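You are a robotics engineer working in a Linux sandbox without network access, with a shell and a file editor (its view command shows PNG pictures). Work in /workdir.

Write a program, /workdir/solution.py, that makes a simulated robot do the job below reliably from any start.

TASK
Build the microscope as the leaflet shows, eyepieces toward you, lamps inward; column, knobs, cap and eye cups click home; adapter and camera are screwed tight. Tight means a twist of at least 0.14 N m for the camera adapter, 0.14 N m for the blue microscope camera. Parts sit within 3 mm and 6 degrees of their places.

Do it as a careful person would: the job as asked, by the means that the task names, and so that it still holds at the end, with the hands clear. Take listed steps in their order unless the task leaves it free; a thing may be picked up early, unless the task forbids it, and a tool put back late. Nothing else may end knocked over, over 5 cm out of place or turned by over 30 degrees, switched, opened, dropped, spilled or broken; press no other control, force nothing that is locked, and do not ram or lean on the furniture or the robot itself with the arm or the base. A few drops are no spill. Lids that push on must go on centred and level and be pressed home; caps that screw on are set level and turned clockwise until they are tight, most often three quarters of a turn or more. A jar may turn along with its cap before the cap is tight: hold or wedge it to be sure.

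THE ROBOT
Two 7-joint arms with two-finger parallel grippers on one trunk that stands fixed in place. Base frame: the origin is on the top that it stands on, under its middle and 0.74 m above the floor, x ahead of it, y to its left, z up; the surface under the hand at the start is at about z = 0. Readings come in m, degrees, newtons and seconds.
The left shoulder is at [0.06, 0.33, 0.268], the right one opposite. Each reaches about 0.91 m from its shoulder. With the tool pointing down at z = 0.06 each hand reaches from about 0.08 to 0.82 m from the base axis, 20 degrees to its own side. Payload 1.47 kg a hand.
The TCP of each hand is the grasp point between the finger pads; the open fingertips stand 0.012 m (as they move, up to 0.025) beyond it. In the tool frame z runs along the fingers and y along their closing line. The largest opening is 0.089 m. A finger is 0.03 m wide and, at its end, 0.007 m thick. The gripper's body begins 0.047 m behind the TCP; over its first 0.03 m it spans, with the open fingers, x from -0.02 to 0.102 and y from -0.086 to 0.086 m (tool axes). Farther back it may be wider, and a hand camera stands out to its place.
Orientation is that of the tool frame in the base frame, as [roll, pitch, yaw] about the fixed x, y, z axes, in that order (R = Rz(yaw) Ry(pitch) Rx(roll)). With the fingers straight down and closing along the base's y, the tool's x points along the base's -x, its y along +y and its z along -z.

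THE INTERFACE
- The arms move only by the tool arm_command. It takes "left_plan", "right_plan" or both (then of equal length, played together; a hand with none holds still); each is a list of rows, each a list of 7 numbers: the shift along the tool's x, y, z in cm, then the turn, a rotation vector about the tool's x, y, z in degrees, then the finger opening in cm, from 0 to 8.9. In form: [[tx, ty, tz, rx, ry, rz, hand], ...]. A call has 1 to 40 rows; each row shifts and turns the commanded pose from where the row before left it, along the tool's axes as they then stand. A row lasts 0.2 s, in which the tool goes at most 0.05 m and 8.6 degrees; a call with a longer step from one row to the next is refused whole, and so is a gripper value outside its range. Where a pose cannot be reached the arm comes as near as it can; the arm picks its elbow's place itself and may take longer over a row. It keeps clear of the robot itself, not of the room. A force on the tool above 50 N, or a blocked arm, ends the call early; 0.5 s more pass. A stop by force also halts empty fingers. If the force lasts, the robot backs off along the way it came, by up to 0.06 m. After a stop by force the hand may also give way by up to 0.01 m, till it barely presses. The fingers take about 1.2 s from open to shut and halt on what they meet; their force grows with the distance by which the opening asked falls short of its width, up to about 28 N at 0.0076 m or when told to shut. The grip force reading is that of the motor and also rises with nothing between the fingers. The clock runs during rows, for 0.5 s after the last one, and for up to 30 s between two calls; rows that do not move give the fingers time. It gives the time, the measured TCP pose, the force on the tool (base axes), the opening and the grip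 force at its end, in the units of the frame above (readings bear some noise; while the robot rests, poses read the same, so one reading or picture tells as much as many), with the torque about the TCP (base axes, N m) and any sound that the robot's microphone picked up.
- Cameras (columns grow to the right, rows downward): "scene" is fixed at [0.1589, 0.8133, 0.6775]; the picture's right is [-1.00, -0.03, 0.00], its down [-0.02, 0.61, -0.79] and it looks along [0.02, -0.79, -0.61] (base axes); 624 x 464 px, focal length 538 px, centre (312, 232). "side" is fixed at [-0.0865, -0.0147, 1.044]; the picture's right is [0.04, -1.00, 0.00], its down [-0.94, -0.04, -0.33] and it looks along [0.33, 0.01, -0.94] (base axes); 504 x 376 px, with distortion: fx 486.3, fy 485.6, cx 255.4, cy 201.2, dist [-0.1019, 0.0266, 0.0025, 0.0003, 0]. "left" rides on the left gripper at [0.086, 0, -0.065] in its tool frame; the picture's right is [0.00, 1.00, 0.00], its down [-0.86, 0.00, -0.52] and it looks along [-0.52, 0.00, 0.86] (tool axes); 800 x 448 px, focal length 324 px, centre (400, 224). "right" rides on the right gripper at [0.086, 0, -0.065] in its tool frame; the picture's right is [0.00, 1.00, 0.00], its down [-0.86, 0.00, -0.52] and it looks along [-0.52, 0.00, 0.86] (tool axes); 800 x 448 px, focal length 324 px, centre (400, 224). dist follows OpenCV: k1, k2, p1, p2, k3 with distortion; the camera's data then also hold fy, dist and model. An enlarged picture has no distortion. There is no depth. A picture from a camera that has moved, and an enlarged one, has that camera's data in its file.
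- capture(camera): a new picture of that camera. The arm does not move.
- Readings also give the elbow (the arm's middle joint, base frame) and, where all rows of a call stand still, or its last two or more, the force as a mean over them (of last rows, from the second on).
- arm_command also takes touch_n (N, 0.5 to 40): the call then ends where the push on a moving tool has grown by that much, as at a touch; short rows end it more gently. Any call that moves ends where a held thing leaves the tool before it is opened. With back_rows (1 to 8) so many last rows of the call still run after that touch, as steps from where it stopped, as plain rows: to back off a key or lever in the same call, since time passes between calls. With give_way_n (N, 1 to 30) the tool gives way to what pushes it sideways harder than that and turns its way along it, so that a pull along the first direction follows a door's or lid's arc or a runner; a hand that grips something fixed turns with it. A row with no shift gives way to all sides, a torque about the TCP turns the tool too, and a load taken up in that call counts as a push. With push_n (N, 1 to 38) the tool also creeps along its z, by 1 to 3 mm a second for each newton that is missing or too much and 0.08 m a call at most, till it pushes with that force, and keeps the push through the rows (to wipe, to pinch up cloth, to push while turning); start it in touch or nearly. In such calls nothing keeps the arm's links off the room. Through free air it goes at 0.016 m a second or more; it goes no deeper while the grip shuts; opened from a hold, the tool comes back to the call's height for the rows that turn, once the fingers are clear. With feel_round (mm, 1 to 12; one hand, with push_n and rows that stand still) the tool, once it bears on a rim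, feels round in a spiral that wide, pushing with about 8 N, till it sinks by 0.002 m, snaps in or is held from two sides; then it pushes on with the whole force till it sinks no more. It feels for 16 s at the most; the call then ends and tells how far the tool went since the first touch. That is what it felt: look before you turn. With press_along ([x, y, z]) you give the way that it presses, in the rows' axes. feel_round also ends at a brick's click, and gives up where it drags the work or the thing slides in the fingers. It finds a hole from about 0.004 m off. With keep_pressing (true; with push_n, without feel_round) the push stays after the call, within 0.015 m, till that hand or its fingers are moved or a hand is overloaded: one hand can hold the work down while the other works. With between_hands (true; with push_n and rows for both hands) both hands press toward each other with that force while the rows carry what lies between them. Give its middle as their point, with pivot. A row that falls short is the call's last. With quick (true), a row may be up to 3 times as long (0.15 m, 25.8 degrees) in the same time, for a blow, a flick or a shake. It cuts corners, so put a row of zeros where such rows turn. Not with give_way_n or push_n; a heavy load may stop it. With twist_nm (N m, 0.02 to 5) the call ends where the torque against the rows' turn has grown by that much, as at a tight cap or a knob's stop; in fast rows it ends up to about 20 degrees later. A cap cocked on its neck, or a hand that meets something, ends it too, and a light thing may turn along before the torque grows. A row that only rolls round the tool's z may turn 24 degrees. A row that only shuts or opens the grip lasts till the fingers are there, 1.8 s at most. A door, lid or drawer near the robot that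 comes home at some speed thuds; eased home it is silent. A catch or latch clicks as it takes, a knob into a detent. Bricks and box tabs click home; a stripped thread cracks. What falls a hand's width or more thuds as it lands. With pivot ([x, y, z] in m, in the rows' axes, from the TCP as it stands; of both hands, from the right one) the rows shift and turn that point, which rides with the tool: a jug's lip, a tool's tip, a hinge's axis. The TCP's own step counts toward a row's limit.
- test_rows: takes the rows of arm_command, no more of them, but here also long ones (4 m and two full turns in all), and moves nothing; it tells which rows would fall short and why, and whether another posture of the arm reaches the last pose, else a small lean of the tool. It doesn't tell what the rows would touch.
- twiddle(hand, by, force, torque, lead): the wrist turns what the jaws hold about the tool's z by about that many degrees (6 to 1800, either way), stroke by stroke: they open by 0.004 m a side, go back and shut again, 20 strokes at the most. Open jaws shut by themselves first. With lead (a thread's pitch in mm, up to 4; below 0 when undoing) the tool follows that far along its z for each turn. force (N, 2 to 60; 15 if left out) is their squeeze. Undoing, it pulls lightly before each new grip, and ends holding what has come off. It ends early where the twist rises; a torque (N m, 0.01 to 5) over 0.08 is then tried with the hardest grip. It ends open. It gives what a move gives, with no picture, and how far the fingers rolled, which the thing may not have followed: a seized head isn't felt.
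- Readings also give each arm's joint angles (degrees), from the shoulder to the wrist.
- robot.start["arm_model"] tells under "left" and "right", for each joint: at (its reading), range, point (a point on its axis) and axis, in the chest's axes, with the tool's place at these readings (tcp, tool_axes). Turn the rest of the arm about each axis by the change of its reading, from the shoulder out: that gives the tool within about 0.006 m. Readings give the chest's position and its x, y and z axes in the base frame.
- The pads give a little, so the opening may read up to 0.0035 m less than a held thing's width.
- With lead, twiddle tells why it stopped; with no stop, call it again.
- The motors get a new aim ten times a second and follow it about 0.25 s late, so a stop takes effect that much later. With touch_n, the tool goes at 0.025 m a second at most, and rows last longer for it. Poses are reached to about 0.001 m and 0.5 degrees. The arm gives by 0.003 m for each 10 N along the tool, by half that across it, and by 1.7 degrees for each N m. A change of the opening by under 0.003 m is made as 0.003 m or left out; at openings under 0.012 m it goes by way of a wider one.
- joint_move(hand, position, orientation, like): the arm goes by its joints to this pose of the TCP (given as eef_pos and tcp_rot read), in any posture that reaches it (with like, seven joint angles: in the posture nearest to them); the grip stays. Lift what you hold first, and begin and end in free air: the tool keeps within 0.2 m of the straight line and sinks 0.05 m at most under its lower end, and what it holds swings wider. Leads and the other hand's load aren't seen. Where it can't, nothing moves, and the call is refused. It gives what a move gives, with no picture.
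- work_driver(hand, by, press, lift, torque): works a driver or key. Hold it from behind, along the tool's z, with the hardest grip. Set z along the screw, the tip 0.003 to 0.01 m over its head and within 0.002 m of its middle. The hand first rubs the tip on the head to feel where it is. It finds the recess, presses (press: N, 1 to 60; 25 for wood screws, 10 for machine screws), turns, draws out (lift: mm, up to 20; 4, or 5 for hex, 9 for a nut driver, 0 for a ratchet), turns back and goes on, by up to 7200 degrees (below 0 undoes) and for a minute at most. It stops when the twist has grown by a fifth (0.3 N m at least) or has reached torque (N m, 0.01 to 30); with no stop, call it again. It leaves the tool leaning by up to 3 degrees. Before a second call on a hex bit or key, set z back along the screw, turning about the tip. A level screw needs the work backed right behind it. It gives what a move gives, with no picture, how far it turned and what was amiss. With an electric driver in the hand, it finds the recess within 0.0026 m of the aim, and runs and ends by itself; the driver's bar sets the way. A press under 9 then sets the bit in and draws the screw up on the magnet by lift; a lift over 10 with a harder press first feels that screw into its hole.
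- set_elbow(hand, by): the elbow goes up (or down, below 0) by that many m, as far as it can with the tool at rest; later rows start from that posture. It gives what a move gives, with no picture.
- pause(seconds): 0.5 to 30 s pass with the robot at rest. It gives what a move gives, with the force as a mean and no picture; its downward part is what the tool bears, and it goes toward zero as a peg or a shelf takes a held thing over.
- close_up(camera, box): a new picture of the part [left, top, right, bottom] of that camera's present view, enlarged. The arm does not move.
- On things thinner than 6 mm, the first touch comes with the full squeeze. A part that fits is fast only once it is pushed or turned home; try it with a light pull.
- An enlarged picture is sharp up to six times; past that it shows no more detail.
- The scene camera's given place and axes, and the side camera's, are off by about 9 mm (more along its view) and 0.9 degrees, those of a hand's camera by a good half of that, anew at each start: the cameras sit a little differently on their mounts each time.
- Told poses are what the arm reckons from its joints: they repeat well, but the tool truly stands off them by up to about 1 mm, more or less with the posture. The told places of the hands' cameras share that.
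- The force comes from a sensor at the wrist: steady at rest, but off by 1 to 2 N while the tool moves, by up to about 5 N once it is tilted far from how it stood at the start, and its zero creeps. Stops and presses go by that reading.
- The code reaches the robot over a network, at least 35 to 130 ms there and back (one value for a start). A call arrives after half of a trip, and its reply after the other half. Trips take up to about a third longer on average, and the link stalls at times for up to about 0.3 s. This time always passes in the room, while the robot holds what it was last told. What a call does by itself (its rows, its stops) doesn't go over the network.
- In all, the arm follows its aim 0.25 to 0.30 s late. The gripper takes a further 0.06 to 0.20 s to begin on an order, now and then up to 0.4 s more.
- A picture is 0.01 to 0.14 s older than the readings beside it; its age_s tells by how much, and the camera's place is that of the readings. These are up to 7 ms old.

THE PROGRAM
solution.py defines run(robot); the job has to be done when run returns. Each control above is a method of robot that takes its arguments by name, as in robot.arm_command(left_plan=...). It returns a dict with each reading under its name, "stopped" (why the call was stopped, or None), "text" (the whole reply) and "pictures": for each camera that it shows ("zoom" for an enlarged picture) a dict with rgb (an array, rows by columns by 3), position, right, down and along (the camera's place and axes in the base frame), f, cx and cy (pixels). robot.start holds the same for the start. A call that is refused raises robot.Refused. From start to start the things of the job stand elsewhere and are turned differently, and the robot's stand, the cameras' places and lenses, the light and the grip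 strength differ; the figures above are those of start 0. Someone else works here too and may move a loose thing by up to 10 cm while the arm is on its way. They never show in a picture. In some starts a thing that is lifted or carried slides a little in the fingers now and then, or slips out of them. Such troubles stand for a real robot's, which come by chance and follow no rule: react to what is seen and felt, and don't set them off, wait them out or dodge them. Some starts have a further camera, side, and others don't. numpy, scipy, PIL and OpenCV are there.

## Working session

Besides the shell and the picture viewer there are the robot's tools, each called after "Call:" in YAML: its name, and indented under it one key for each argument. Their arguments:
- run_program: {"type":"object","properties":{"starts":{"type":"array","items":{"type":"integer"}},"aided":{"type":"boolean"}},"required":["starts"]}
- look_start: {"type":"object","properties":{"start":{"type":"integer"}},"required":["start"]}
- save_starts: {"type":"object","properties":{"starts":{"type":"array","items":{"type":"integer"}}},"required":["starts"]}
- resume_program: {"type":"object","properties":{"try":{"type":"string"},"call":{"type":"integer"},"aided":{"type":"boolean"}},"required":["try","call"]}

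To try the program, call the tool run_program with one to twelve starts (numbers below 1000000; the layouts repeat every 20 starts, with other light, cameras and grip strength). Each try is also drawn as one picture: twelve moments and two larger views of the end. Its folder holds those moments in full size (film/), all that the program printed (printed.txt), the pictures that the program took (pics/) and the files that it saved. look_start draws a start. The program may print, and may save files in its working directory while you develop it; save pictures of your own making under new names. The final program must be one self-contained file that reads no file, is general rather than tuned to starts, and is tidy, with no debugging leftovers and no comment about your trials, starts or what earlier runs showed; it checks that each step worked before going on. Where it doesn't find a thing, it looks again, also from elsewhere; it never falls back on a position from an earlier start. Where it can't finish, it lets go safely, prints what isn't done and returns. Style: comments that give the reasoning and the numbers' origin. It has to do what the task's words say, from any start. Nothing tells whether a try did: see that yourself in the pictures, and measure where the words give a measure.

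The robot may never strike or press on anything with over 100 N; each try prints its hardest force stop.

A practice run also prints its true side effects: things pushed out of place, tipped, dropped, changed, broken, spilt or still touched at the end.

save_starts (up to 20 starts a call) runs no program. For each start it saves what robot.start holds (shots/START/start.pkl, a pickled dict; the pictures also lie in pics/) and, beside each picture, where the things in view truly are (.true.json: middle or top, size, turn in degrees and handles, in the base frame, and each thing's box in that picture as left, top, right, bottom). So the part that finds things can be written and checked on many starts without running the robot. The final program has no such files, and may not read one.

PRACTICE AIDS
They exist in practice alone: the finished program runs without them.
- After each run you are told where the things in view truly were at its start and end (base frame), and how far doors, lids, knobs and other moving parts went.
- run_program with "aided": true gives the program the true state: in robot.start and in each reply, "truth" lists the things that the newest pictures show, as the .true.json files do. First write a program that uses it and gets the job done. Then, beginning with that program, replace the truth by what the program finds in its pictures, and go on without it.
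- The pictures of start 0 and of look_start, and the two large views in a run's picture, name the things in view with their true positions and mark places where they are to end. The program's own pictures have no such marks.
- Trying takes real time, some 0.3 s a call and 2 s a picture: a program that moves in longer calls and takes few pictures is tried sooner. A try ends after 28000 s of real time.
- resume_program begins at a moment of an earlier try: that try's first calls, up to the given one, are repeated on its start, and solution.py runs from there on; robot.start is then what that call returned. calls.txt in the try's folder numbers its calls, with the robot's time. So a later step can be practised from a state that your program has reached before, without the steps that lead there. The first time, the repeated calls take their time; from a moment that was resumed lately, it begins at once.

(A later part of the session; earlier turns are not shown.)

Call:
run_program:
  starts: [0,3,4,5]

```text
start 0: the program ran to its end; ended at 512 s after 213 calls; force stops 0; side effects: none; picture: runs/043_start0/film.png
truly, at the start (base frame, m): stage plate middle [0.199, 0.269, 0.009], turned -99.0 degrees; stage clip middle [0.203, 0.335, 0.019], turned -90.0 degrees; stage clip middle [0.203, 0.39, 0.019], turned -90.0 degrees; spot lamp middle [0.272, -0.158, 0.045], turned -90.0 degrees; spot lamp middle [0.272, -0.224, 0.045], turned -90.0 degrees; height spacer middle [0.272, 0.239, 0.025], turned -91.0 degrees; focus arm middle [0.34, 0.314, 0.026], turned -90.0 degrees; objective lens middle [0.381, -0.056, 0.03], turned -87.0 degrees; microscope head middle [0.379, -0.178, 0.056], turned -90.0 degrees; eyepiece middle [0.198, -0.148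, 0.03], turned -90.0 degrees; eyepiece middle [0.198, -0.214, 0.03], turned -90.0 degrees; microscope column middle [0.37, 0.402, 0.093], turned -90.0 degrees; focus knob middle [0.19, -0.075, 0.021], turned 0.0 degrees; focus knob middle [0.256, -0.065, 0.021], turned 0.0 degrees; column cap middle [0.348, 0.223, 0.011], turned -83.0 degrees; rubber eye cup middle [0.209, -0.273, 0.013], turned -88.0 degrees
truly, at the end (base frame, m): stage plate middle [0.199, 0.269, 0.009], turned -99.0 degrees; stage clip middle [0.152, 0.4, 0.009], turned -95.0 degrees; stage clip middle [0.262, 0.394, 0.009], turned -163.0 degrees; spot lamp middle [0.272, -0.158, 0.045], turned -90.0 degrees; spot lamp middle [0.272, -0.224, 0.045], turned -90.0 degrees; height spacer middle [0.272, 0.239, 0.025], turned -91.0 degrees; focus arm middle [0.34, 0.314, 0.026], turned -90.0 degrees; objective lens middle [0.381, -0.056, 0.03], turned -87.0 degrees; microscope head middle [0.379, -0.178, 0.056], turned -90.0 degrees; eyepiece middle [0.198, -0.148, 0.03], turned -90.0 degrees; eyepiece middle [0.198, -0.214, 0.03], turned -90.0 degrees; microscope column middle [0.37, 0.402, 0.093], turned -90.0 degrees; focus knob middle [0.19, -0.075, 0.021], turned 0.0 degrees; focus knob middle [0.256, -0.065, 0.021], turned 0.0 degrees; column cap middle [0.348, 0.223, 0.011], turned -83.0 degrees; rubber eye cup middle [0.209, -0.273, 0.013], turned -88.0 degrees
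The right clip: the hand met something on its way down.
The right clip: the hand met something on its way down.
The right clip: the hand met something on its way down.
The right clip: the hand met something on its way down.
The right clip: the hand met something on its way down.
The right clip: the hand met something on its way down.
stage clip the right clip couldn't be fitted in 6 tries
RESULT stage clip False calls 100
The right clip: it isn't where it was seen.
The right clip: no free way for the left hand.
The right clip: no free way for the left hand.
The right clip: no free way for the left hand.
The right clip: no free way for the left hand.
The right clip: no free way for the left hand.
stage clip the right clip couldn't be fitted in 6 tries
RESULT stage clip False calls 43
setup spot lamp no free way for the left hand
setup focus knob no free way for the left hand
setup column cap no free way for the left hand
setup eyepiece no free way for the left hand
The left hand stays where it is: no free way for the left hand.
[]

start 3: the program ran to its end; ended at 1174 s after 415 calls; force stops 4, the hardest at 56 N; side effects: none; picture: runs/043_start3/film.png
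truly, at the start (base frame, m): stage plate middle [0.203, 0.263, 0.009], turned -75.0 degrees; stage clip middle [0.203, 0.335, 0.019], turned -90.0 degrees; stage clip middle [0.203, 0.39, 0.019], turned -90.0 degrees; spot lamp middle [0.272, -0.158, 0.045], turned -90.0 degrees; spot lamp middle [0.272, -0.224, 0.045], turned -90.0 degrees; height spacer middle [0.307, 0.234, 0.025], turned -103.0 degrees; focus arm middle [0.34, 0.314, 0.026], turned -90.0 degrees; objective lens middle [0.39, -0.073, 0.03], turned -91.0 degrees; microscope head middle [0.379, -0.178, 0.056], turned -90.0 degrees; eyepiece middle [0.198, -0.148, 0.03], turned -90.0 degrees; eyepiece middle [0.198, -0.214, 0.03], turned -90.0 degrees; microscope column middle [0.37, 0.402, 0.093], turned -90.0 degrees; focus knob middle [0.19, -0.075, 0.021], turned 0.0 degrees; focus knob middle [0.256, -0.065, 0.021], turned 0.0 degrees; column cap middle [0.374, 0.231, 0.011], turned -101.0 degrees; rubber eye cup middle [0.198, -0.292, 0.013], turned -90.0 degrees
truly, at the end (base frame, m): stage plate middle [0.203, 0.263, 0.009], turned -75.0 degrees; stage clip middle [0.203, 0.335, 0.019], turned -90.0 degrees; stage clip middle [0.203, 0.39, 0.019], turned -90.0 degrees; spot lamp middle [0.336, -0.205, 0.014], turned 174.0 degrees; spot lamp middle [0.298, -0.345, 0.012], turned -167.0 degrees; height spacer middle [0.307, 0.234, 0.025], turned -103.0 degrees; focus arm middle [0.34, 0.314, 0.026], turned -90.0 degrees; objective lens middle [0.39, -0.073, 0.03], turned -91.0 degrees; microscope head middle [0.38, -0.175, 0.056], turned -108.0 degrees; eyepiece middle [0.198, -0.148, 0.03], turned -90.0 degrees; eyepiece middle [0.198, -0.214, 0.03], turned -90.0 degrees; microscope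 column middle [0.37, 0.402, 0.093], turned -90.0 degrees; focus knob middle [0.19, -0.075, 0.021], turned 0.0 degrees; focus knob middle [0.256, -0.065, 0.021], turned 0.0 degrees; column cap middle [0.374, 0.231, 0.011], turned -101.0 degrees; rubber eye cup middle [0.198, -0.292, 0.013], turned -90.0 degrees
The left lamp: it isn't where it was seen.
The left lamp: the right hand fell 34 mm short.
The left lamp: the hand met something on its way down.
The left lamp: the right hand fell 38 mm short.
The left lamp: the right hand fell 36 mm short.
The left lamp: the left hand fell 38 mm short.
spot lamp the left lamp couldn't be fitted in 6 tries
RESULT spot lamp False calls 183
The left lamp: there's no room to get at it.
The left lamp: there's no room to get at it.
The left lamp: there's no room to get at it.
The left lamp: there's no room to get at it.
The left lamp: there's no room to get at it.
The left lamp: there's no room to get at it.
spot lamp the left lamp couldn't be fitted in 6 tries
RESULT spot lamp False calls 163
[]

start 4: the program ran to its end; ended at 790 s after 347 calls; force stops 0; side effects: pressed on wallx+ with the arm or base; picture: runs/043_start4/film.png
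truly, at the start (base frame, m): stage plate middle [0.198, 0.255, 0.009], turned -84.0 degrees; stage clip middle [0.203, 0.335, 0.019], turned -90.0 degrees; stage clip middle [0.203, 0.39, 0.019], turned -90.0 degrees; spot lamp middle [0.272, -0.158, 0.045], turned -90.0 degrees; spot lamp middle [0.272, -0.224, 0.045], turned -90.0 degrees; height spacer middle [0.288, 0.24, 0.025], turned -88.0 degrees; focus arm middle [0.34, 0.314, 0.026], turned -90.0 degrees; objective lens middle [0.386, -0.082, 0.03], turned -89.0 degrees; microscope head middle [0.379, -0.178, 0.056], turned -90.0 degrees; eyepiece middle [0.198, -0.148, 0.03], turned -90.0 degrees; eyepiece middle [0.198, -0.214, 0.03], turned -90.0 degrees; microscope column middle [0.37, 0.402, 0.093], turned -90.0 degrees; focus knob middle [0.19, -0.075, 0.021], turned 0.0 degrees; focus knob middle [0.256, -0.065, 0.021], turned 0.0 degrees; column cap middle [0.353, 0.225, 0.011], turned -69.0 degrees; rubber eye cup middle [0.198, -0.292, 0.013], turned -90.0 degrees
truly, at the end (base frame, m): stage plate middle [0.198, 0.255, 0.009], turned -84.0 degrees; stage clip middle [0.203, 0.335, 0.019], turned -90.0 degrees; stage clip middle [0.203, 0.39, 0.019], turned -90.0 degrees; spot lamp middle [0.272, -0.158, 0.045], turned -90.0 degrees; spot lamp middle [0.272, -0.224, 0.045], turned -90.0 degrees; height spacer middle [0.288, 0.24, 0.025], turned -88.0 degrees; focus arm middle [0.34, 0.314, 0.026], turned -90.0 degrees; objective lens middle [0.386, -0.082, 0.03], turned -89.0 degrees; microscope head middle [0.379, -0.178, 0.056], turned -90.0 degrees; eyepiece middle [0.198, -0.148, 0.03], turned -90.0 degrees; eyepiece middle [0.198, -0.214, 0.03], turned -90.0 degrees; microscope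 column middle [0.37, 0.402, 0.093], turned -90.0 degrees; focus knob middle [0.189, -0.074, 0.021], turned -177.0 degrees; focus knob middle [0.257, -0.066, 0.021], turned -2.0 degrees; column cap middle [0.353, 0.225, 0.011], turned -69.0 degrees; rubber eye cup middle [0.199, -0.294, 0.013], turned 175.0 degrees
focus knob the hand met something on its way down
focus knob it isn't where it was seen
RESULT focus knob True calls 128
eye cup the right hand fell 278 mm short
eye cup the right hand fell 279 mm short
eye cup the right hand fell 279 mm short
eye cup the right hand fell 279 mm short
eye cup the right hand fell 242 mm short
eye cup the right hand fell 242 mm short
RESULT eye cup False calls 48
focus knob the right hand fell 14 mm short
focus knob the right hand fell 12 mm short
RESULT focus knob True calls 90
The right hand stays where it is: no free way for the right hand.
[]

start 5: the program ran to its end; ended at 866 s after 297 calls; force stops 0; side effects: none; picture: runs/043_start5/film.png
truly, at the start (base frame, m): stage plate middle [0.199, 0.256, 0.009], turned -98.0 degrees; stage clip middle [0.203, 0.335, 0.019], turned -90.0 degrees; stage clip middle [0.203, 0.39, 0.019], turned -90.0 degrees; spot lamp middle [0.272, -0.158, 0.045], turned -90.0 degrees; spot lamp middle [0.272, -0.224, 0.045], turned -90.0 degrees; height spacer middle [0.3, 0.232, 0.025], turned -63.0 degrees; focus arm middle [0.34, 0.314, 0.026], turned -90.0 degrees; objective lens middle [0.388, -0.052, 0.03], turned -96.0 degrees; microscope head middle [0.379, -0.178, 0.056], turned -90.0 degrees; eyepiece middle [0.198, -0.148, 0.03], turned -90.0 degrees; eyepiece middle [0.198, -0.214, 0.03], turned -90.0 degrees; microscope column middle [0.37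, 0.402, 0.093], turned -90.0 degrees; focus knob middle [0.19, -0.075, 0.021], turned 0.0 degrees; focus knob middle [0.256, -0.065, 0.021], turned 0.0 degrees; column cap middle [0.373, 0.247, 0.011], turned -92.0 degrees; rubber eye cup middle [0.204, -0.28, 0.013], turned -86.0 degrees
truly, at the end (base frame, m): stage plate middle [0.199, 0.256, 0.009], turned -98.0 degrees; stage clip middle [0.231, 0.36, 0.009], turned -57.0 degrees; stage clip middle [0.203, 0.39, 0.019], turned -90.0 degrees; spot lamp middle [0.272, -0.158, 0.045], turned -90.0 degrees; spot lamp middle [0.199, -0.187, 0.014], turned -82.0 degrees; height spacer middle [0.3, 0.232, 0.025], turned -63.0 degrees; focus arm middle [0.34, 0.314, 0.026], turned -90.0 degrees; objective lens middle [0.388, -0.052, 0.03], turned -96.0 degrees; microscope head middle [0.379, -0.178, 0.056], turned -90.0 degrees; eyepiece middle [0.198, -0.147, 0.03], turned -89.0 degrees; eyepiece middle [0.198, -0.214, 0.03], turned -90.0 degrees; microscope column middle [0.37, 0.402, 0.093], turned -90.0 degrees; focus knob middle [0.19, -0.075, 0.021], turned 0.0 degrees; focus knob middle [0.256, -0.065, 0.021], turned 0.0 degrees; column cap middle [0.373, 0.247, 0.011], turned -92.0 degrees; rubber eye cup middle [0.204, -0.28, 0.013], turned -86.0 degrees
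The right clip: it isn't where it was seen.
The right clip: it isn't where it was seen.
The right clip: the hand met something on its way down.
The right clip: the right hand fell 89 mm short.
The right clip: it isn't where it was seen.
The right clip: the hand met something on its way down.
stage clip the right clip couldn't be fitted in 6 tries
RESULT stage clip False calls 110
The left lamp: there's no room to get at it.
The left lamp: there's no room to get at it.
The left lamp: it isn't where it was seen.
The left lamp: it isn't where it was seen.
The left lamp: it isn't where it was seen.
The left lamp: there's no room to get at it.
spot lamp the left lamp couldn't be fitted in 6 tries
RESULT spot lamp False calls 116
[]
```

```bash
cd /workdir; ls; wc -l src/p*.py; ls runs | tail -12
```

```text
__pycache__
dev
pics
runs
shots
solution.py
src
src_030
src_031
src_035
src_037
src_038pre
src_040
src_041
src_042
src_043
start0
tmp_list.py
    81 src/p1_frames.py
   235 src/p2_shapes.py
   179 src/p3_kit.py
   289 src/p4_arm.py
   149 src/p5_vision.py
   150 src/p6_search.py
   313 src/p7_bench.py
   893 src/p8_job.py
  2289 total
041_start13
041_start15
041_start2
041_start27
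042_start0
042_start3
042_start4
042_start5
043_start0
043_start3
043_start4
043_start5
```

```bash
cd /workdir; cat src/p1*.py src/p2*.py src/p3*.py
```

```text
import contextlib
import functools
import itertools
import re

import cv2
import numpy as np
from scipy.spatial.transform import Rotation

# ----------------------------------------------------------------------------------------
# Frames. Lengths are in mm and angles in degrees throughout; a pose is a 4 x 4 matrix.
# ----------------------------------------------------------------------------------------

UP = np.array([0.0, 0.0, 1.0])


def shift(x=0.0, y=0.0, z=0.0):
    pose = np.eye(4)
    pose[:3, 3] = x, y, z
    return pose


def turn(x=0.0, y=0.0, z=0.0):
    """The turn by this rotation vector."""
    pose = np.eye(4)
    pose[:3, :3] = cv2.Rodrigues(np.radians([x, y, z]))[0]
    return pose


def twist(six):
    """A shift followed by a turn, from their six numbers."""
    pose = turn(*six[3:])
    pose[:3, 3] = six[:3]
    return pose


def untwist(pose):
    return np.r_[pose[:3, 3], Rotation.from_matrix(pose[:3, :3]).as_rotvec(degrees=True)]


def inv(pose):
    return np.linalg.inv(pose)


def apply(pose, points):
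    return np.asarray(points, float) @ pose[:3, :3].T + pose[:3, 3]


def norm(vectors):
    return np.sqrt(np.einsum("...i,...i", vectors, vectors))


def heading(pose):
    return np.degrees(np.arctan2(pose[1, 0], pose[0, 0]))


def lean(pose):
    """How far the pose's z stands from the vertical."""
    return np.degrees(np.arccos(np.clip(pose[2, 2], -1, 1)))


def wrap(angle, period=360.0):
    return (angle + period / 2) % period - period / 2


def facing_down(yaw=0.0):
    """The tool with its fingers straight down and its camera on the side that yaw points to."""
    return turn(z=yaw) @ turn(x=180)


def points_round(middle, reach):
    return np.asarray(middle, float) + reach * np.array([*np.eye(3), *-np.eye(3)])


class Failure(Exception):
    """A step didn't work. The message says what was seen or felt."""


class DeadEnd(Failure):
    """A failure that no further try would mend."""


# ----------------------------------------------------------------------------------------
# Shapes. One description of each thing serves to find it in pictures, to tell what it
# hides, and to keep the hand clear of it.
# ----------------------------------------------------------------------------------------

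DARK, PALE, BLUE, GOLD, SHINY = range(5)   # a shiny thing has no colour of its own


def line(start, end, spacing):
    """Points along a line, short of its corners, each with the line's direction."""
    start, way = np.array(start, float), np.subtract(end, start)
    count = int(norm(way) / spacing) + 2
    share = 0.06 + 0.88 * (np.arange(count) + 0.5) / count
    return np.hstack([start + share[:, None] * way, np.tile(way / norm(way), (count, 1))])


def circle(radius, z, spacing):
    angle = np.linspace(0, 2 * np.pi, int(2 * np.pi * radius / spacing) + 6, endpoint=False)
    cos, sin, zero = np.cos(angle), np.sin(angle), np.zeros(len(angle))
    return np.c_[radius * cos, radius * sin, zero + z, -sin, cos, zero]


class Shape:
    """A piece of a thing, placed at `at` in the thing's frame. Without a tone it's only an
    obstacle; with `edges` off it has edges too round or too buried to measure by."""
    solid, chamfer = True, 0.0

    def __init__(self, tone=None, at=np.eye(4), edges=True):
        self.tone, self.at, self.back = tone, at, inv(at)
        self.edges = edges and tone is not None


class Box(Shape):
    def __init__(self, x, y, z, *tone, corner=0.0, soft=0.0, **options):
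        """Each size is (from, to), or one number for a width about zero. Its upright edges may be
        rounded by `corner`, and those round its top and bottom by `soft`."""
        super().__init__(*tone, **options)
        self.low, self.high = np.array([(-s / 2, s / 2) if np.isscalar(s) else s for s in (x, y, z)], float).T
        self.middle, self.soft = (self.low + self.high) / 2, soft
        # Its core is a prism with some facets to a corner. The box lies `soft` outside of that.
        facets = 3 if corner > soft else 0
        half = (self.high - self.low) / 2 - (corner, corner, soft)
        plan = np.array([half[:2] * signs + (corner - soft) * np.array([np.cos(angle), np.sin(angle)])
                         for quarter, signs in enumerate(((1, 1), (-1, 1), (-1, -1), (1, -1)))
                         for angle in np.pi / 2 * (quarter + np.linspace(0, 1, facets + 1))])
        bottom, top = (self.middle + np.c_[plan, np.full(len(plan), z)] for z in (-half[2], half[2]))
        walls = np.cross(top - np.roll(top, 1, axis=0), (0, 0, 1))
        self.normals = np.vstack([walls / norm(walls)[:, None], (0, 0, -1), (0, 0, 1)])
        self.offsets = (self.normals * np.vstack([top, bottom[0], top[0]])).sum(1)
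        self.lines = [edge for i in range(len(plan)) for edge in (   # ends, the two faces, and whether it's sharp
            (bottom[i - 1], bottom[i], i, -2, not soft), (top[i - 1], top[i], i, -1, not soft),
            (bottom[i], top[i], i, (i + 1) % len(plan), not corner))]

    def outline(self, eye, spacing):
        """Its sharp edges, and of the rounded ones those along which the view grazes it."""
        facing = self.normals @ eye > self.offsets
        lines = []
        for start, end, one, other, sharp in self.lines:
            if sharp or facing[one] != facing[other]:
                across = np.cross(end - start, eye - start)
                outward = self.soft * np.sign(across @ (start - self.middle)) * across / (norm(across) + 1e-9)
                lines.append(line(start + outward, end + outward, spacing))
        return np.vstack(lines or [np.zeros((0, 6))])

    def skin(self, spacing):
        ticks = [np.linspace(a, b, int((b - a) / spacing) + 2) for a, b in zip(self.low, self.high)]
        grid = np.stack(np.meshgrid(*ticks), -1).reshape(-1, 3)
        return grid[((grid == self.low) | (grid == self.high)).any(1)]

    def crosses(self, eye, rays, inset):
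        rates = rays @ self.normals.T
        shares = (self.offsets + 0.6 * self.soft - inset - self.normals @ eye) / np.where(rates == 0, 1e-9, rates)
        return np.where(rates < 0, shares, 0).max(1) < np.where(rates < 0, 1, shares).min(1)

    def distance(self, points):
        beyond = np.maximum(self.low - points, points - self.high)
        return norm(np.maximum(beyond, 0)) + np.minimum(beyond.max(1), 0)


class Round(Shape):
    def __init__(self, radius, z, *tone, bore=0.0, **options):
        """A cylinder about z, or a cone where radius is a pair. A bore is a hole in its top."""
        super().__init__(*tone, **options)
        self.radii, self.z = np.broadcast_to(np.array(radius, float), 2), np.array(z, float)
        self.bore, self.middle = bore, np.array([0, 0, np.mean(z)])

    def radius(self, z):
        return self.radii[0] + (self.radii[1] - self.radii[0]) * (z - self.z[0]) / (self.z[1] - self.z[0])

    def outline(self, eye, spacing):
        lines = [circle(r, z, spacing) for r, z in zip(self.radii, self.z)]
        graze = self.radius(eye[2]) / max(norm(eye[:2]), 1e-9)
        if abs(graze) < 1:   # the two lines along which the view grazes the wall
            for angle in np.arctan2(eye[1], eye[0]) + np.array([1, -1]) * np.arccos(graze):
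                ends = np.c_[self.radii * np.cos(angle), self.radii * np.sin(angle), self.z]
                lines.append(line(*ends, spacing))
        return np.vstack(lines)

    def skin(self, spacing):
        rings = [(self.radius(z), z) for z in np.linspace(*self.z, int(np.ptp(self.z) / spacing) + 2)]
        rings += [(r, z) for edge, z in zip(self.radii, self.z)
                  for r in np.arange(self.bore + spacing / 2, edge, spacing)]
        return np.vstack([circle(r, z, spacing)[:, :3] for r, z in rings])

    def crosses(self, eye, rays, inset):
        rays = np.where(np.abs(rays) < 1e-9, 1e-9, rays)
        a, b = (self.z[0] + inset - eye[2]) / rays[:, 2], (self.z[1] - inset - eye[2]) / rays[:, 2]
        enter, leave = np.clip(np.minimum(a, b), 0, 1), np.clip(np.maximum(a, b), 0, 1)
        nearest = np.clip(-(rays[:, :2] @ eye[:2]) / (rays[:, :2] ** 2).sum(1), enter, leave)
        points = eye + np.stack([enter, nearest, leave])[..., None] * rays
        return (enter < leave) & (norm(points[..., :2]) < self.radius(points[..., 2]) - inset).any(0)

    def distance(self, points):
        z = points[:, 2]
        beyond = np.c_[norm(points[:, :2]) - self.radius(np.clip(z, *self.z)),
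                       np.maximum(self.z[0] - z, z - self.z[1])]
        return norm(np.maximum(beyond, 0)) + np.minimum(beyond.max(1), 0)


class Rim(Shape):
    """An edge on a face, such as a hole's mouth: round (a radius) or square (two widths).
    Of a chamfered mouth it's the lower edge that stands out."""
    solid = False

    def __init__(self, size, z, chamfer=0.0, at=np.eye(4)):
        super().__init__(SHINY, at)
        self.size, self.z, self.chamfer = size, z, chamfer

    def outline(self, eye, spacing):
        if np.isscalar(self.size):
            return circle(self.size, self.z, spacing)
        corners = np.c_[np.array([(1, 1), (-1, 1), (-1, -1), (1, -1)]) * self.size / 2, np.full(4, self.z)]
        return np.vstack([line(corners[i - 1], corners[i], spacing) for i in range(4)])


class Stroke(Shape):
    """A single straight edge."""
    solid = False

    def __init__(self, start, end):
        super().__init__(SHINY)
        self.ends = start, end

    def outline(self, eye, spacing):
        return line(*self.ends, spacing)


class Model:
    """Shapes that belong together. All points are given in the model's own frame."""

    def __init__(self, *shapes):
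        self.shapes = shapes
        self.solids = [shape for shape in shapes if shape.solid]
        if self.solids:
            skin = self.skin(8)
            self.middle = (skin.min(0) + skin.max(0)) / 2
            self.radius = norm(skin - self.middle).max()

    def skin(self, spacing):
        """Points all over it, and one inside each of its shapes."""
        return np.vstack([apply(shape.at, [*shape.skin(spacing), shape.middle]) for shape in self.solids])

    def hides(self, eye, points, inset=0.25):
        """Which points it hides. The inset keeps its own edges in view; below zero it widens."""
        hidden = np.zeros(len(points), bool)
        for shape in self.solids:
            hidden |= shape.crosses(apply(shape.back, eye), (points - eye) @ shape.at[:3, :3], inset)
        return hidden

    def outline(self, eye, spacing):
        """The edges seen from eye: points, and their directions."""
        edges = []
        for shape in self.shapes:
            if shape.edges:
                points, ways = np.hsplit(shape.outline(apply(shape.back, eye), spacing), 2)
                edges.append([apply(shape.at, points), apply(shape.at, points - (0, 0, shape.chamfer)),
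                              ways @ shape.at[:3, :3].T])
        on_face, points, ways = map(np.vstack, zip(*edges))
        seen = ~self.hides(eye, on_face)
        return points[seen], ways[seen]

    def distance(self, points):
        return np.min([shape.distance(apply(shape.back, points)) for shape in self.solids], axis=0)


def clearance(points, bodies, least=20.0):
    """The least distance from these points to any of these (model, pose) pairs, up to `least`."""
    points = np.asarray(points)
    squares = np.einsum("ij,ij->i", points, points)
    for model, pose in bodies:
        middle = apply(pose, model.middle)
        near = points[squares - points @ (2 * middle) + middle @ middle < max(0, model.radius + least) ** 2]
        if len(near):
            least = min(least, model.distance((near - pose[:3, 3]) @ pose[:3, :3]).min())
    return least


# ----------------------------------------------------------------------------------------
# The gripper, in the tool frame. Sizes are from the robot's data and from close-ups.
# ----------------------------------------------------------------------------------------

WIDE_OPEN = 88.9
PAD = 15.5   # half a finger's width
# The hand's camera as it is told: right along the tool's y, looking 31 degrees off its z.
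MOUNT = shift(86.2, 0, -65) @ turn(y=-31.16) @ turn(z=90)


def tool_behind(picture):
    """The tool's pose, from where a hand camera's picture is told to have been taken."""
    camera = shift(*(1000 * np.array(picture["position"])))
    camera[:3, :3] = Rotation.from_matrix(np.c_[picture["right"], picture["down"], picture["along"]]).as_matrix()
    return camera @ inv(MOUNT)


def fingertip(opening):
    """How far the tips stand beyond the TCP. Each finger swings on a link 55 mm long, which
    stands 35.5 mm outward and 42 mm forward when the hand is wide open."""
    return 10.4 + np.sqrt(55 ** 2 - (35.465 - (WIDE_OPEN - opening) / 2) ** 2) - 42.04


def fingers(opening):
    tip, pad = fingertip(opening), opening / 2
    return Model(*[Box(2 * PAD, (pad, pad + thick), (tip - back, tip - front), at=turn(z=side))
                   for side in (0, 180) for thick, front, back in ((7, 0, 17), (14, 17, 50))])


def palm(opening):
    """All of the hand that lies behind its fingers."""
    links = [Box(36, (max(opening / 2 - 5, 0), opening / 2 + 41), (-95, fingertip(opening) - 50), at=turn(z=side))
             for side in (0, 180)]
    return Model(*links,
                 Box(40, 110, (-77, -47)), Box(76, 110, (-200, -77)), Box((-56, -20), 44, (-125, -79)),
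                 Box((66, 104), 44, (-95, -54)), Box((38, 80), 16, (-130, -80)))   # camera and its rod


# ----------------------------------------------------------------------------------------
# The kit. Sizes were measured from close-ups; how the parts go together is the leaflet's.
# A part's frame has its origin under its axis, z up and x as the built microscope's,
# whose x runs from the stage to the column.
# ----------------------------------------------------------------------------------------

TRAY = 4.0   # the trays' thickness
X, Y, Z = facing_down(90), facing_down(), turn(x=90)   # tools that close along a part's three axes
ANY_WAY, LEANS = range(0, 360, 30), (0, 16, -16, 24, -24)
ANY_TURN, HALF_TURNS = [turn(z=yaw) for yaw in ANY_WAY], [turn(), turn(z=180)]


class Grasp:
    """A way to take a part: the tool's pose in the part's frame, the width between the pads,
    how much it is to be avoided, and how much wider the fingers open for it."""

    def __init__(self, tool, width, cost, spare=14):
        self.tool, self.width, self.cost = tool @ shift(z=-fingertip(width)), width, cost
        self.opening = width + spare


def grasps(yaws, width, tips, pad_x=0, leans=(0,)):
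    """The fingertips go down to the height `tips`, and stand pad_x toward the camera's side.
    A leaning finger is raised till its lower corner is where its tip would be."""
    return [Grasp(shift(z=tips + PAD * abs(np.sin(np.radians(tilt)))) @ facing_down(yaw) @ shift(pad_x) @ turn(y=tilt),
                  width, (tilt / 15) ** 2) for yaw in yaws for tilt in leans]


def presses(width, top):
    """The ways to set the fingertips on a top at this height: flat, or with either corner."""
    return [press for pad_x, tilt in ((0, 0), (13, 24), (-13, -24)) for press in grasps(ANY_WAY, width, top, pad_x, [tilt])]


class Kind:
    def __init__(self, name, shapes, grasps=(), waists=(), repeat=360, spins=None, stand=0.0, holder=(), sunk=0,
                 sockets=(), stands=True, way=(0, 0, 1), sags=0.0, squeezed=0, rolls=None, gentle=8, drops=0,
                 slack=1.8, clicks_at=(), presses=()):
        self.name, self.model, self.grasps = name, Model(*shapes), grasps
        self.waists = waists                    # where it can be pinched from any slant: (closing, width, middle)
        self.repeat = repeat                    # it is the same again after this turn about z; 0 if round
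        self.turns = [turn(z=angle) for angle in range(0, 360, repeat or 30)]
        self.spins = spins or self.turns        # the same, or turns about another axis
        self.stand = TRAY + stand               # its origin's height as it's laid out
        self.holder = Model(*holder) if holder else None
        self.sunk = sunk                        # how deep it stands in its holder
        self.sockets = sockets                  # the turns with which it fits there
        self.stands = stands                    # whether it stays up anywhere else
        self.way = np.array(way, float)         # the way out of its seat
        self.sags = sags                        # by how many degrees it hangs forward there
        self.squeezed = squeezed                # what the fingers are told to shut to
        self.rolls = rolls                      # the frame of a round piece that may roll between the pads
        self.gentle = gentle                    # the push, in N, with which it's slid into its seat
        self.drops = drops                      # it's lowered to so far short of home
        self.slack = slack                      # it may be let go, or clicked, so far short of that
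        self.clicks_at = clicks_at              # the pushes that are tried to click it
        self.presses = presses                  # how the fingertips can stand on it for that

    def resting(self, pose, level):
        """It's turned as in this pose, and rests on a level with its middle over the origin."""
        return shift(*-apply(pose, self.model.middle)[:2], level - apply(pose, self.model.skin(5))[:, 2].min()) @ pose

    def rests(self, level, tilts=(0, 30, 55, 85, 120, 180), step=45):
        """The ways in which it may lie on a level after a fall, or lean on something there."""
        return [self.resting(turn(y=tilt) @ turn(z=spin), level)
                for tilt in tilts for spin in range(0, self.repeat if self.repeat and tilt % 180 else 1, step)]

    def righted(self, pose):
        """Of the poses in which it looks just the same, the most upright one."""
        return min((pose @ spin for spin in self.spins), key=lambda pose: round(lean(pose)))

    @functools.lru_cache
    def pinches(self, up):
        """The ways to take it from above, with the pads' middle or a corner, where `up` is that in its own axes."""
        tools = {}
        for (closing, width, middle), spin, side in itertools.product(self.waists, self.spins, (0, 180)):
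            for tilt in range(0, 360, 15):
                tool = spin @ shift(*middle) @ closing @ turn(z=side) @ turn(y=tilt)
                if tool[:3, 2] @ up < -0.37 and abs(tool[:3, 1] @ up) < 0.2:   # it leans by 68 degrees at most
                    tools[tuple(tool.round(2).flat)] = tool, width
        pinches = []
        for tool, width in tools.values():
            pads = fingers(width).skin(4)
            for aside, deep in ((0, 12), (0, 6), (8, 6), (-8, 6), (0, 3), (9, 3), (-9, 3), (13, 3), (-13, 3)):
                grasp = Grasp(tool @ shift(aside, 0, deep), width, 12 / deep - 1 + abs(aside) / 10, spare=8)
                if self.model.distance(apply(grasp.tool, pads)).min() > -0.5:   # they meet nothing wider
                    pinches.append(grasp)
        return pinches


BASE = Kind("base", [
    Box((-90, 140), 170, (-24, 0), PALE, edges=False),
    Round(34, (0, 4), edges=False), Rim(34, 4), Rim(34, 0), Rim(29.3, 0), Rim(29.3, 2.8),
    Box(36.3, 46.3, (0, 26), DARK, at=shift(113)),
    *[Box(24.5, 18.5, (0, 18), DARK, at=shift(-6, y)) for y in (68, -68)],
    *[Round(7, (0, 10), SHINY, at=shift(38, y)) for y in (34, -34)]], stand=20)

PLATE = Kind("stage plate", [Round(29, (0, 9.3), DARK)],
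             grasps(ANY_WAY, 58, 5) + grasps(ANY_WAY, 58, 4.5, 11, (12, 22)) + grasps(ANY_WAY, 58, 4.5, -11, (-12, -22)),
             [(Y, 58, (0, 0, 5))], repeat=0, slack=2.8)

CLIP = Kind("stage clip", [
    Round(3, (0, 9), SHINY), Round(6.5, (9, 24.8), SHINY), Box((-30, -5), 7, (9.6, 10.6), SHINY)],
    grasps(ANY_WAY, 13, 12.5, leans=LEANS), [(facing_down(yaw), 13, (0, 0, 20)) for yaw in range(0, 180, 15)],
    stand=2, holder=[Round(8, (-2, 9))], sunk=9, sockets=ANY_TURN, stands=False)

COLUMN = Kind("column", [Box(20, 30, (0, 176.4), SHINY), Rim((17.3, 27), 178)], grasps((0, 180), 30, 138),
              [(Y, 30, (0, 0, 140)), (X, 20, (0, 0, 140))], repeat=180, holder=[Box(34, 44, (0, 26))], sunk=26,
              slack=3.5, clicks_at=(20, 27), presses=grasps(ANY_WAY, 0, 178))

SPACER = Kind("height spacer", [Box(34, 44, (0, 42), DARK), Rim((20.3, 30.3), 42, 1.2)],
              grasps((0, 180), 44, 20, 19, (-26, -30)) + grasps((90, 270), 34, 18, 23, (-26.5, -29, -32)),
              [(Y, 44, (0, 0, 24)), (X, 34, (0, 0, 24)), (Z, 42, (0, 0, 21))], repeat=180)

ARM = Kind("focus arm", [
    Box(38, 54, (0, 44), PALE), Rim((20.3, 30.3), 44, 1.2), Box((-42, -15), 54, (0, 44), PALE, edges=False),
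    Box((-86, -38), 30.2, (21.5, 42.3), PALE, corner=3.5, soft=3.5),
    Round(32, (22, 42), PALE, bore=24, at=shift(-113)), Rim(24.1, 42, 1.5, shift(-113)),
    *[Rim(3.4, 0, at=shift(-30, y, 22) @ turn(x=90)) for y in (27, -27)]],
    grasps([180], 54, 22, 35), [(Y, 54, (-28, 0, 30)), (Z, 44, (-28, 0, 22))], sags=0.8)

CAP = Kind("column cap", [Box(28.2, 38, (0, 8.5), DARK), Box(28, 38.2, (8, 14), DARK, corner=2.3, soft=2.3),
                          Rim((22.7, 32.7), 0), Rim((20.3, 30.3), 0, -1.2)],
           grasps((0, 180), 38, 2.5) + grasps((90, 270), 28, 2.5),
           [(Y, 38, (0, 0, 8)), (X, 28, (0, 0, 8)), (Z, 13, (0, 0, 6.6))],
           repeat=180, slack=4.5, clicks_at=(18, 25, 32), presses=grasps(ANY_WAY, 0, 14))

# A knob's origin is the middle of its inner face, and its pin points along -x.
ROLLED = [turn(x=angle) for angle in range(0, 360, 15)]
KNOB = Kind("focus knob", [Round(16.7, (0, 17.8), DARK, at=turn(y=90)), Round(2.9, (-10, 0), SHINY, at=turn(y=90))],
            grasps([0], 34, -6, PAD + 1.5), [(Y, 34, (9, 0, 0))], spins=ROLLED, stand=17,
            holder=[Box((-3, 21), 34, (-17, -11))], sunk=10, sockets=ROLLED[::2], way=(1, 0, 0), gentle=5, slack=3)

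# A lamp shines along -x.
LAMP_HEAD = shift(1.8, 0, 77.2) @ turn(y=55)
LAMP = Kind("spot lamp", [
    Box(12, 18, (0, 35.2), DARK), Round(3.8, (35.2, 68), DARK),
    Round(10, (-26, -6), DARK, at=LAMP_HEAD), Round((10, 6), (-6, 0), DARK, at=LAMP_HEAD)],
    grasps([0], 20, 52, -6),
    [(Y, 20, (-11, 0, 68)), *[(closing, width, (0, 0, z)) for closing, width in ((X, 12), (Y, 18)) for z in (10, 29)]],
    holder=[Box(20.5, 26.6, (0, 20))], sunk=20, sockets=HALF_TURNS, stands=False, rolls=LAMP_HEAD @ shift(z=-13))

# Its collar is low, so the fingertips reach 6 mm past it, and it slides that far into its ring when it's let go.
OBJECTIVE = Kind("objective lens", [Round(23.6, (0, 40), DARK), Round(29, (40, 52), DARK), Rim(20.2, 52, 1.5)],
                 grasps(ANY_WAY, 58, 34), [(Y, 58, (0, 0, 46)), (Z, 52, (0, 0, 26))], repeat=0, gentle=5, drops=7)

TUBES = {side: shift(-50, y, 91.7) @ turn(y=-35) for side, y in (("left", 31), ("right", -31))}   # their mouths
PORT = shift(22, 0, 84)
HEAD = Kind("microscope head", [
    Round(20, (0, 22), DARK), Box((-26.2, 40), 56, (22, 74.2), PALE, corner=11.7, soft=3.2),
    Round(12.8, (-10, 0), DARK, at=PORT), Round(9, (0, 5), SHINY, at=PORT),
    *[shape for at in TUBES.values() for shape in (
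        Round(15.4, (-22, 0), DARK, at=at), Rim(11.8, 0, 1.5, at), Round(17, (-47.5, -22), PALE, at=at))]],
    grasps([0], 56, 40, 17), [(Y, 56, (18, 0, 48)), (X, 66, (7, 0, 34))],
    stand=2, holder=[Round(30, (-2, 22))], sunk=22, sockets=ANY_TURN, gentle=6)

ADAPTER = Kind("camera adapter", [Round(15, (0, 25.8), SHINY), Round(9, (25.8, 31.1), GOLD)],
               grasps(ANY_WAY, 30, 6), [(Y, 30, (0, 0, 15)), (Z, 31, (0, 0, 15.5))], repeat=0)

CAMERA = Kind("microscope camera", [
    Round(15.7, (0, 8.1), SHINY), Box(41.4, 41.4, (8.1, 41.5), BLUE, corner=4.7, soft=1.8)],
    grasps((0, 90, 180, 270), 42, 16), [(Y, 42, (0, 0, 25)), (Z, 42, (0, 0, 21))], repeat=90)

EYEPIECE = Kind("eyepiece", [
    Round(11.6, (0, 21), SHINY), Round(15, (21, 41.8), DARK), Round(12, (41.8, 48), DARK, bore=9),
    Rim(11, 49), Rim(9, 49)],
    grasps(ANY_WAY, 30, 24, leans=LEANS), [(Y, 30, (0, 0, 35)), (Z, 49, (0, 0, 24))],
    repeat=0, stand=1, holder=[Round(17, (-1, 21))], sunk=22, sockets=ANY_TURN, gentle=5)

CUP = Kind("eye cup", [
    Round(16, (0, 9), DARK, bore=12.5), Round(18, (9, 18), DARK, bore=16), Rim(16.4, 18), Rim(12.6, 14.5),
    Rim(12.6, 0)],
    grasps(ANY_WAY, 36, 3, leans=LEANS), [(Y, 36, (0, 0, 12))], repeat=0,
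    squeezed=33, gentle=3, slack=3, clicks_at=(13, 19),
    presses=presses(27, 18))

# In the order of the search: what is large or plain to tell comes first, and masks its place.
KIT = [BASE, ARM, HEAD, OBJECTIVE, PLATE, COLUMN, CAMERA, SPACER, CAP, ADAPTER,
       LAMP, LAMP, EYEPIECE, EYEPIECE, CUP, CUP, KNOB, KNOB, CLIP, CLIP]
```

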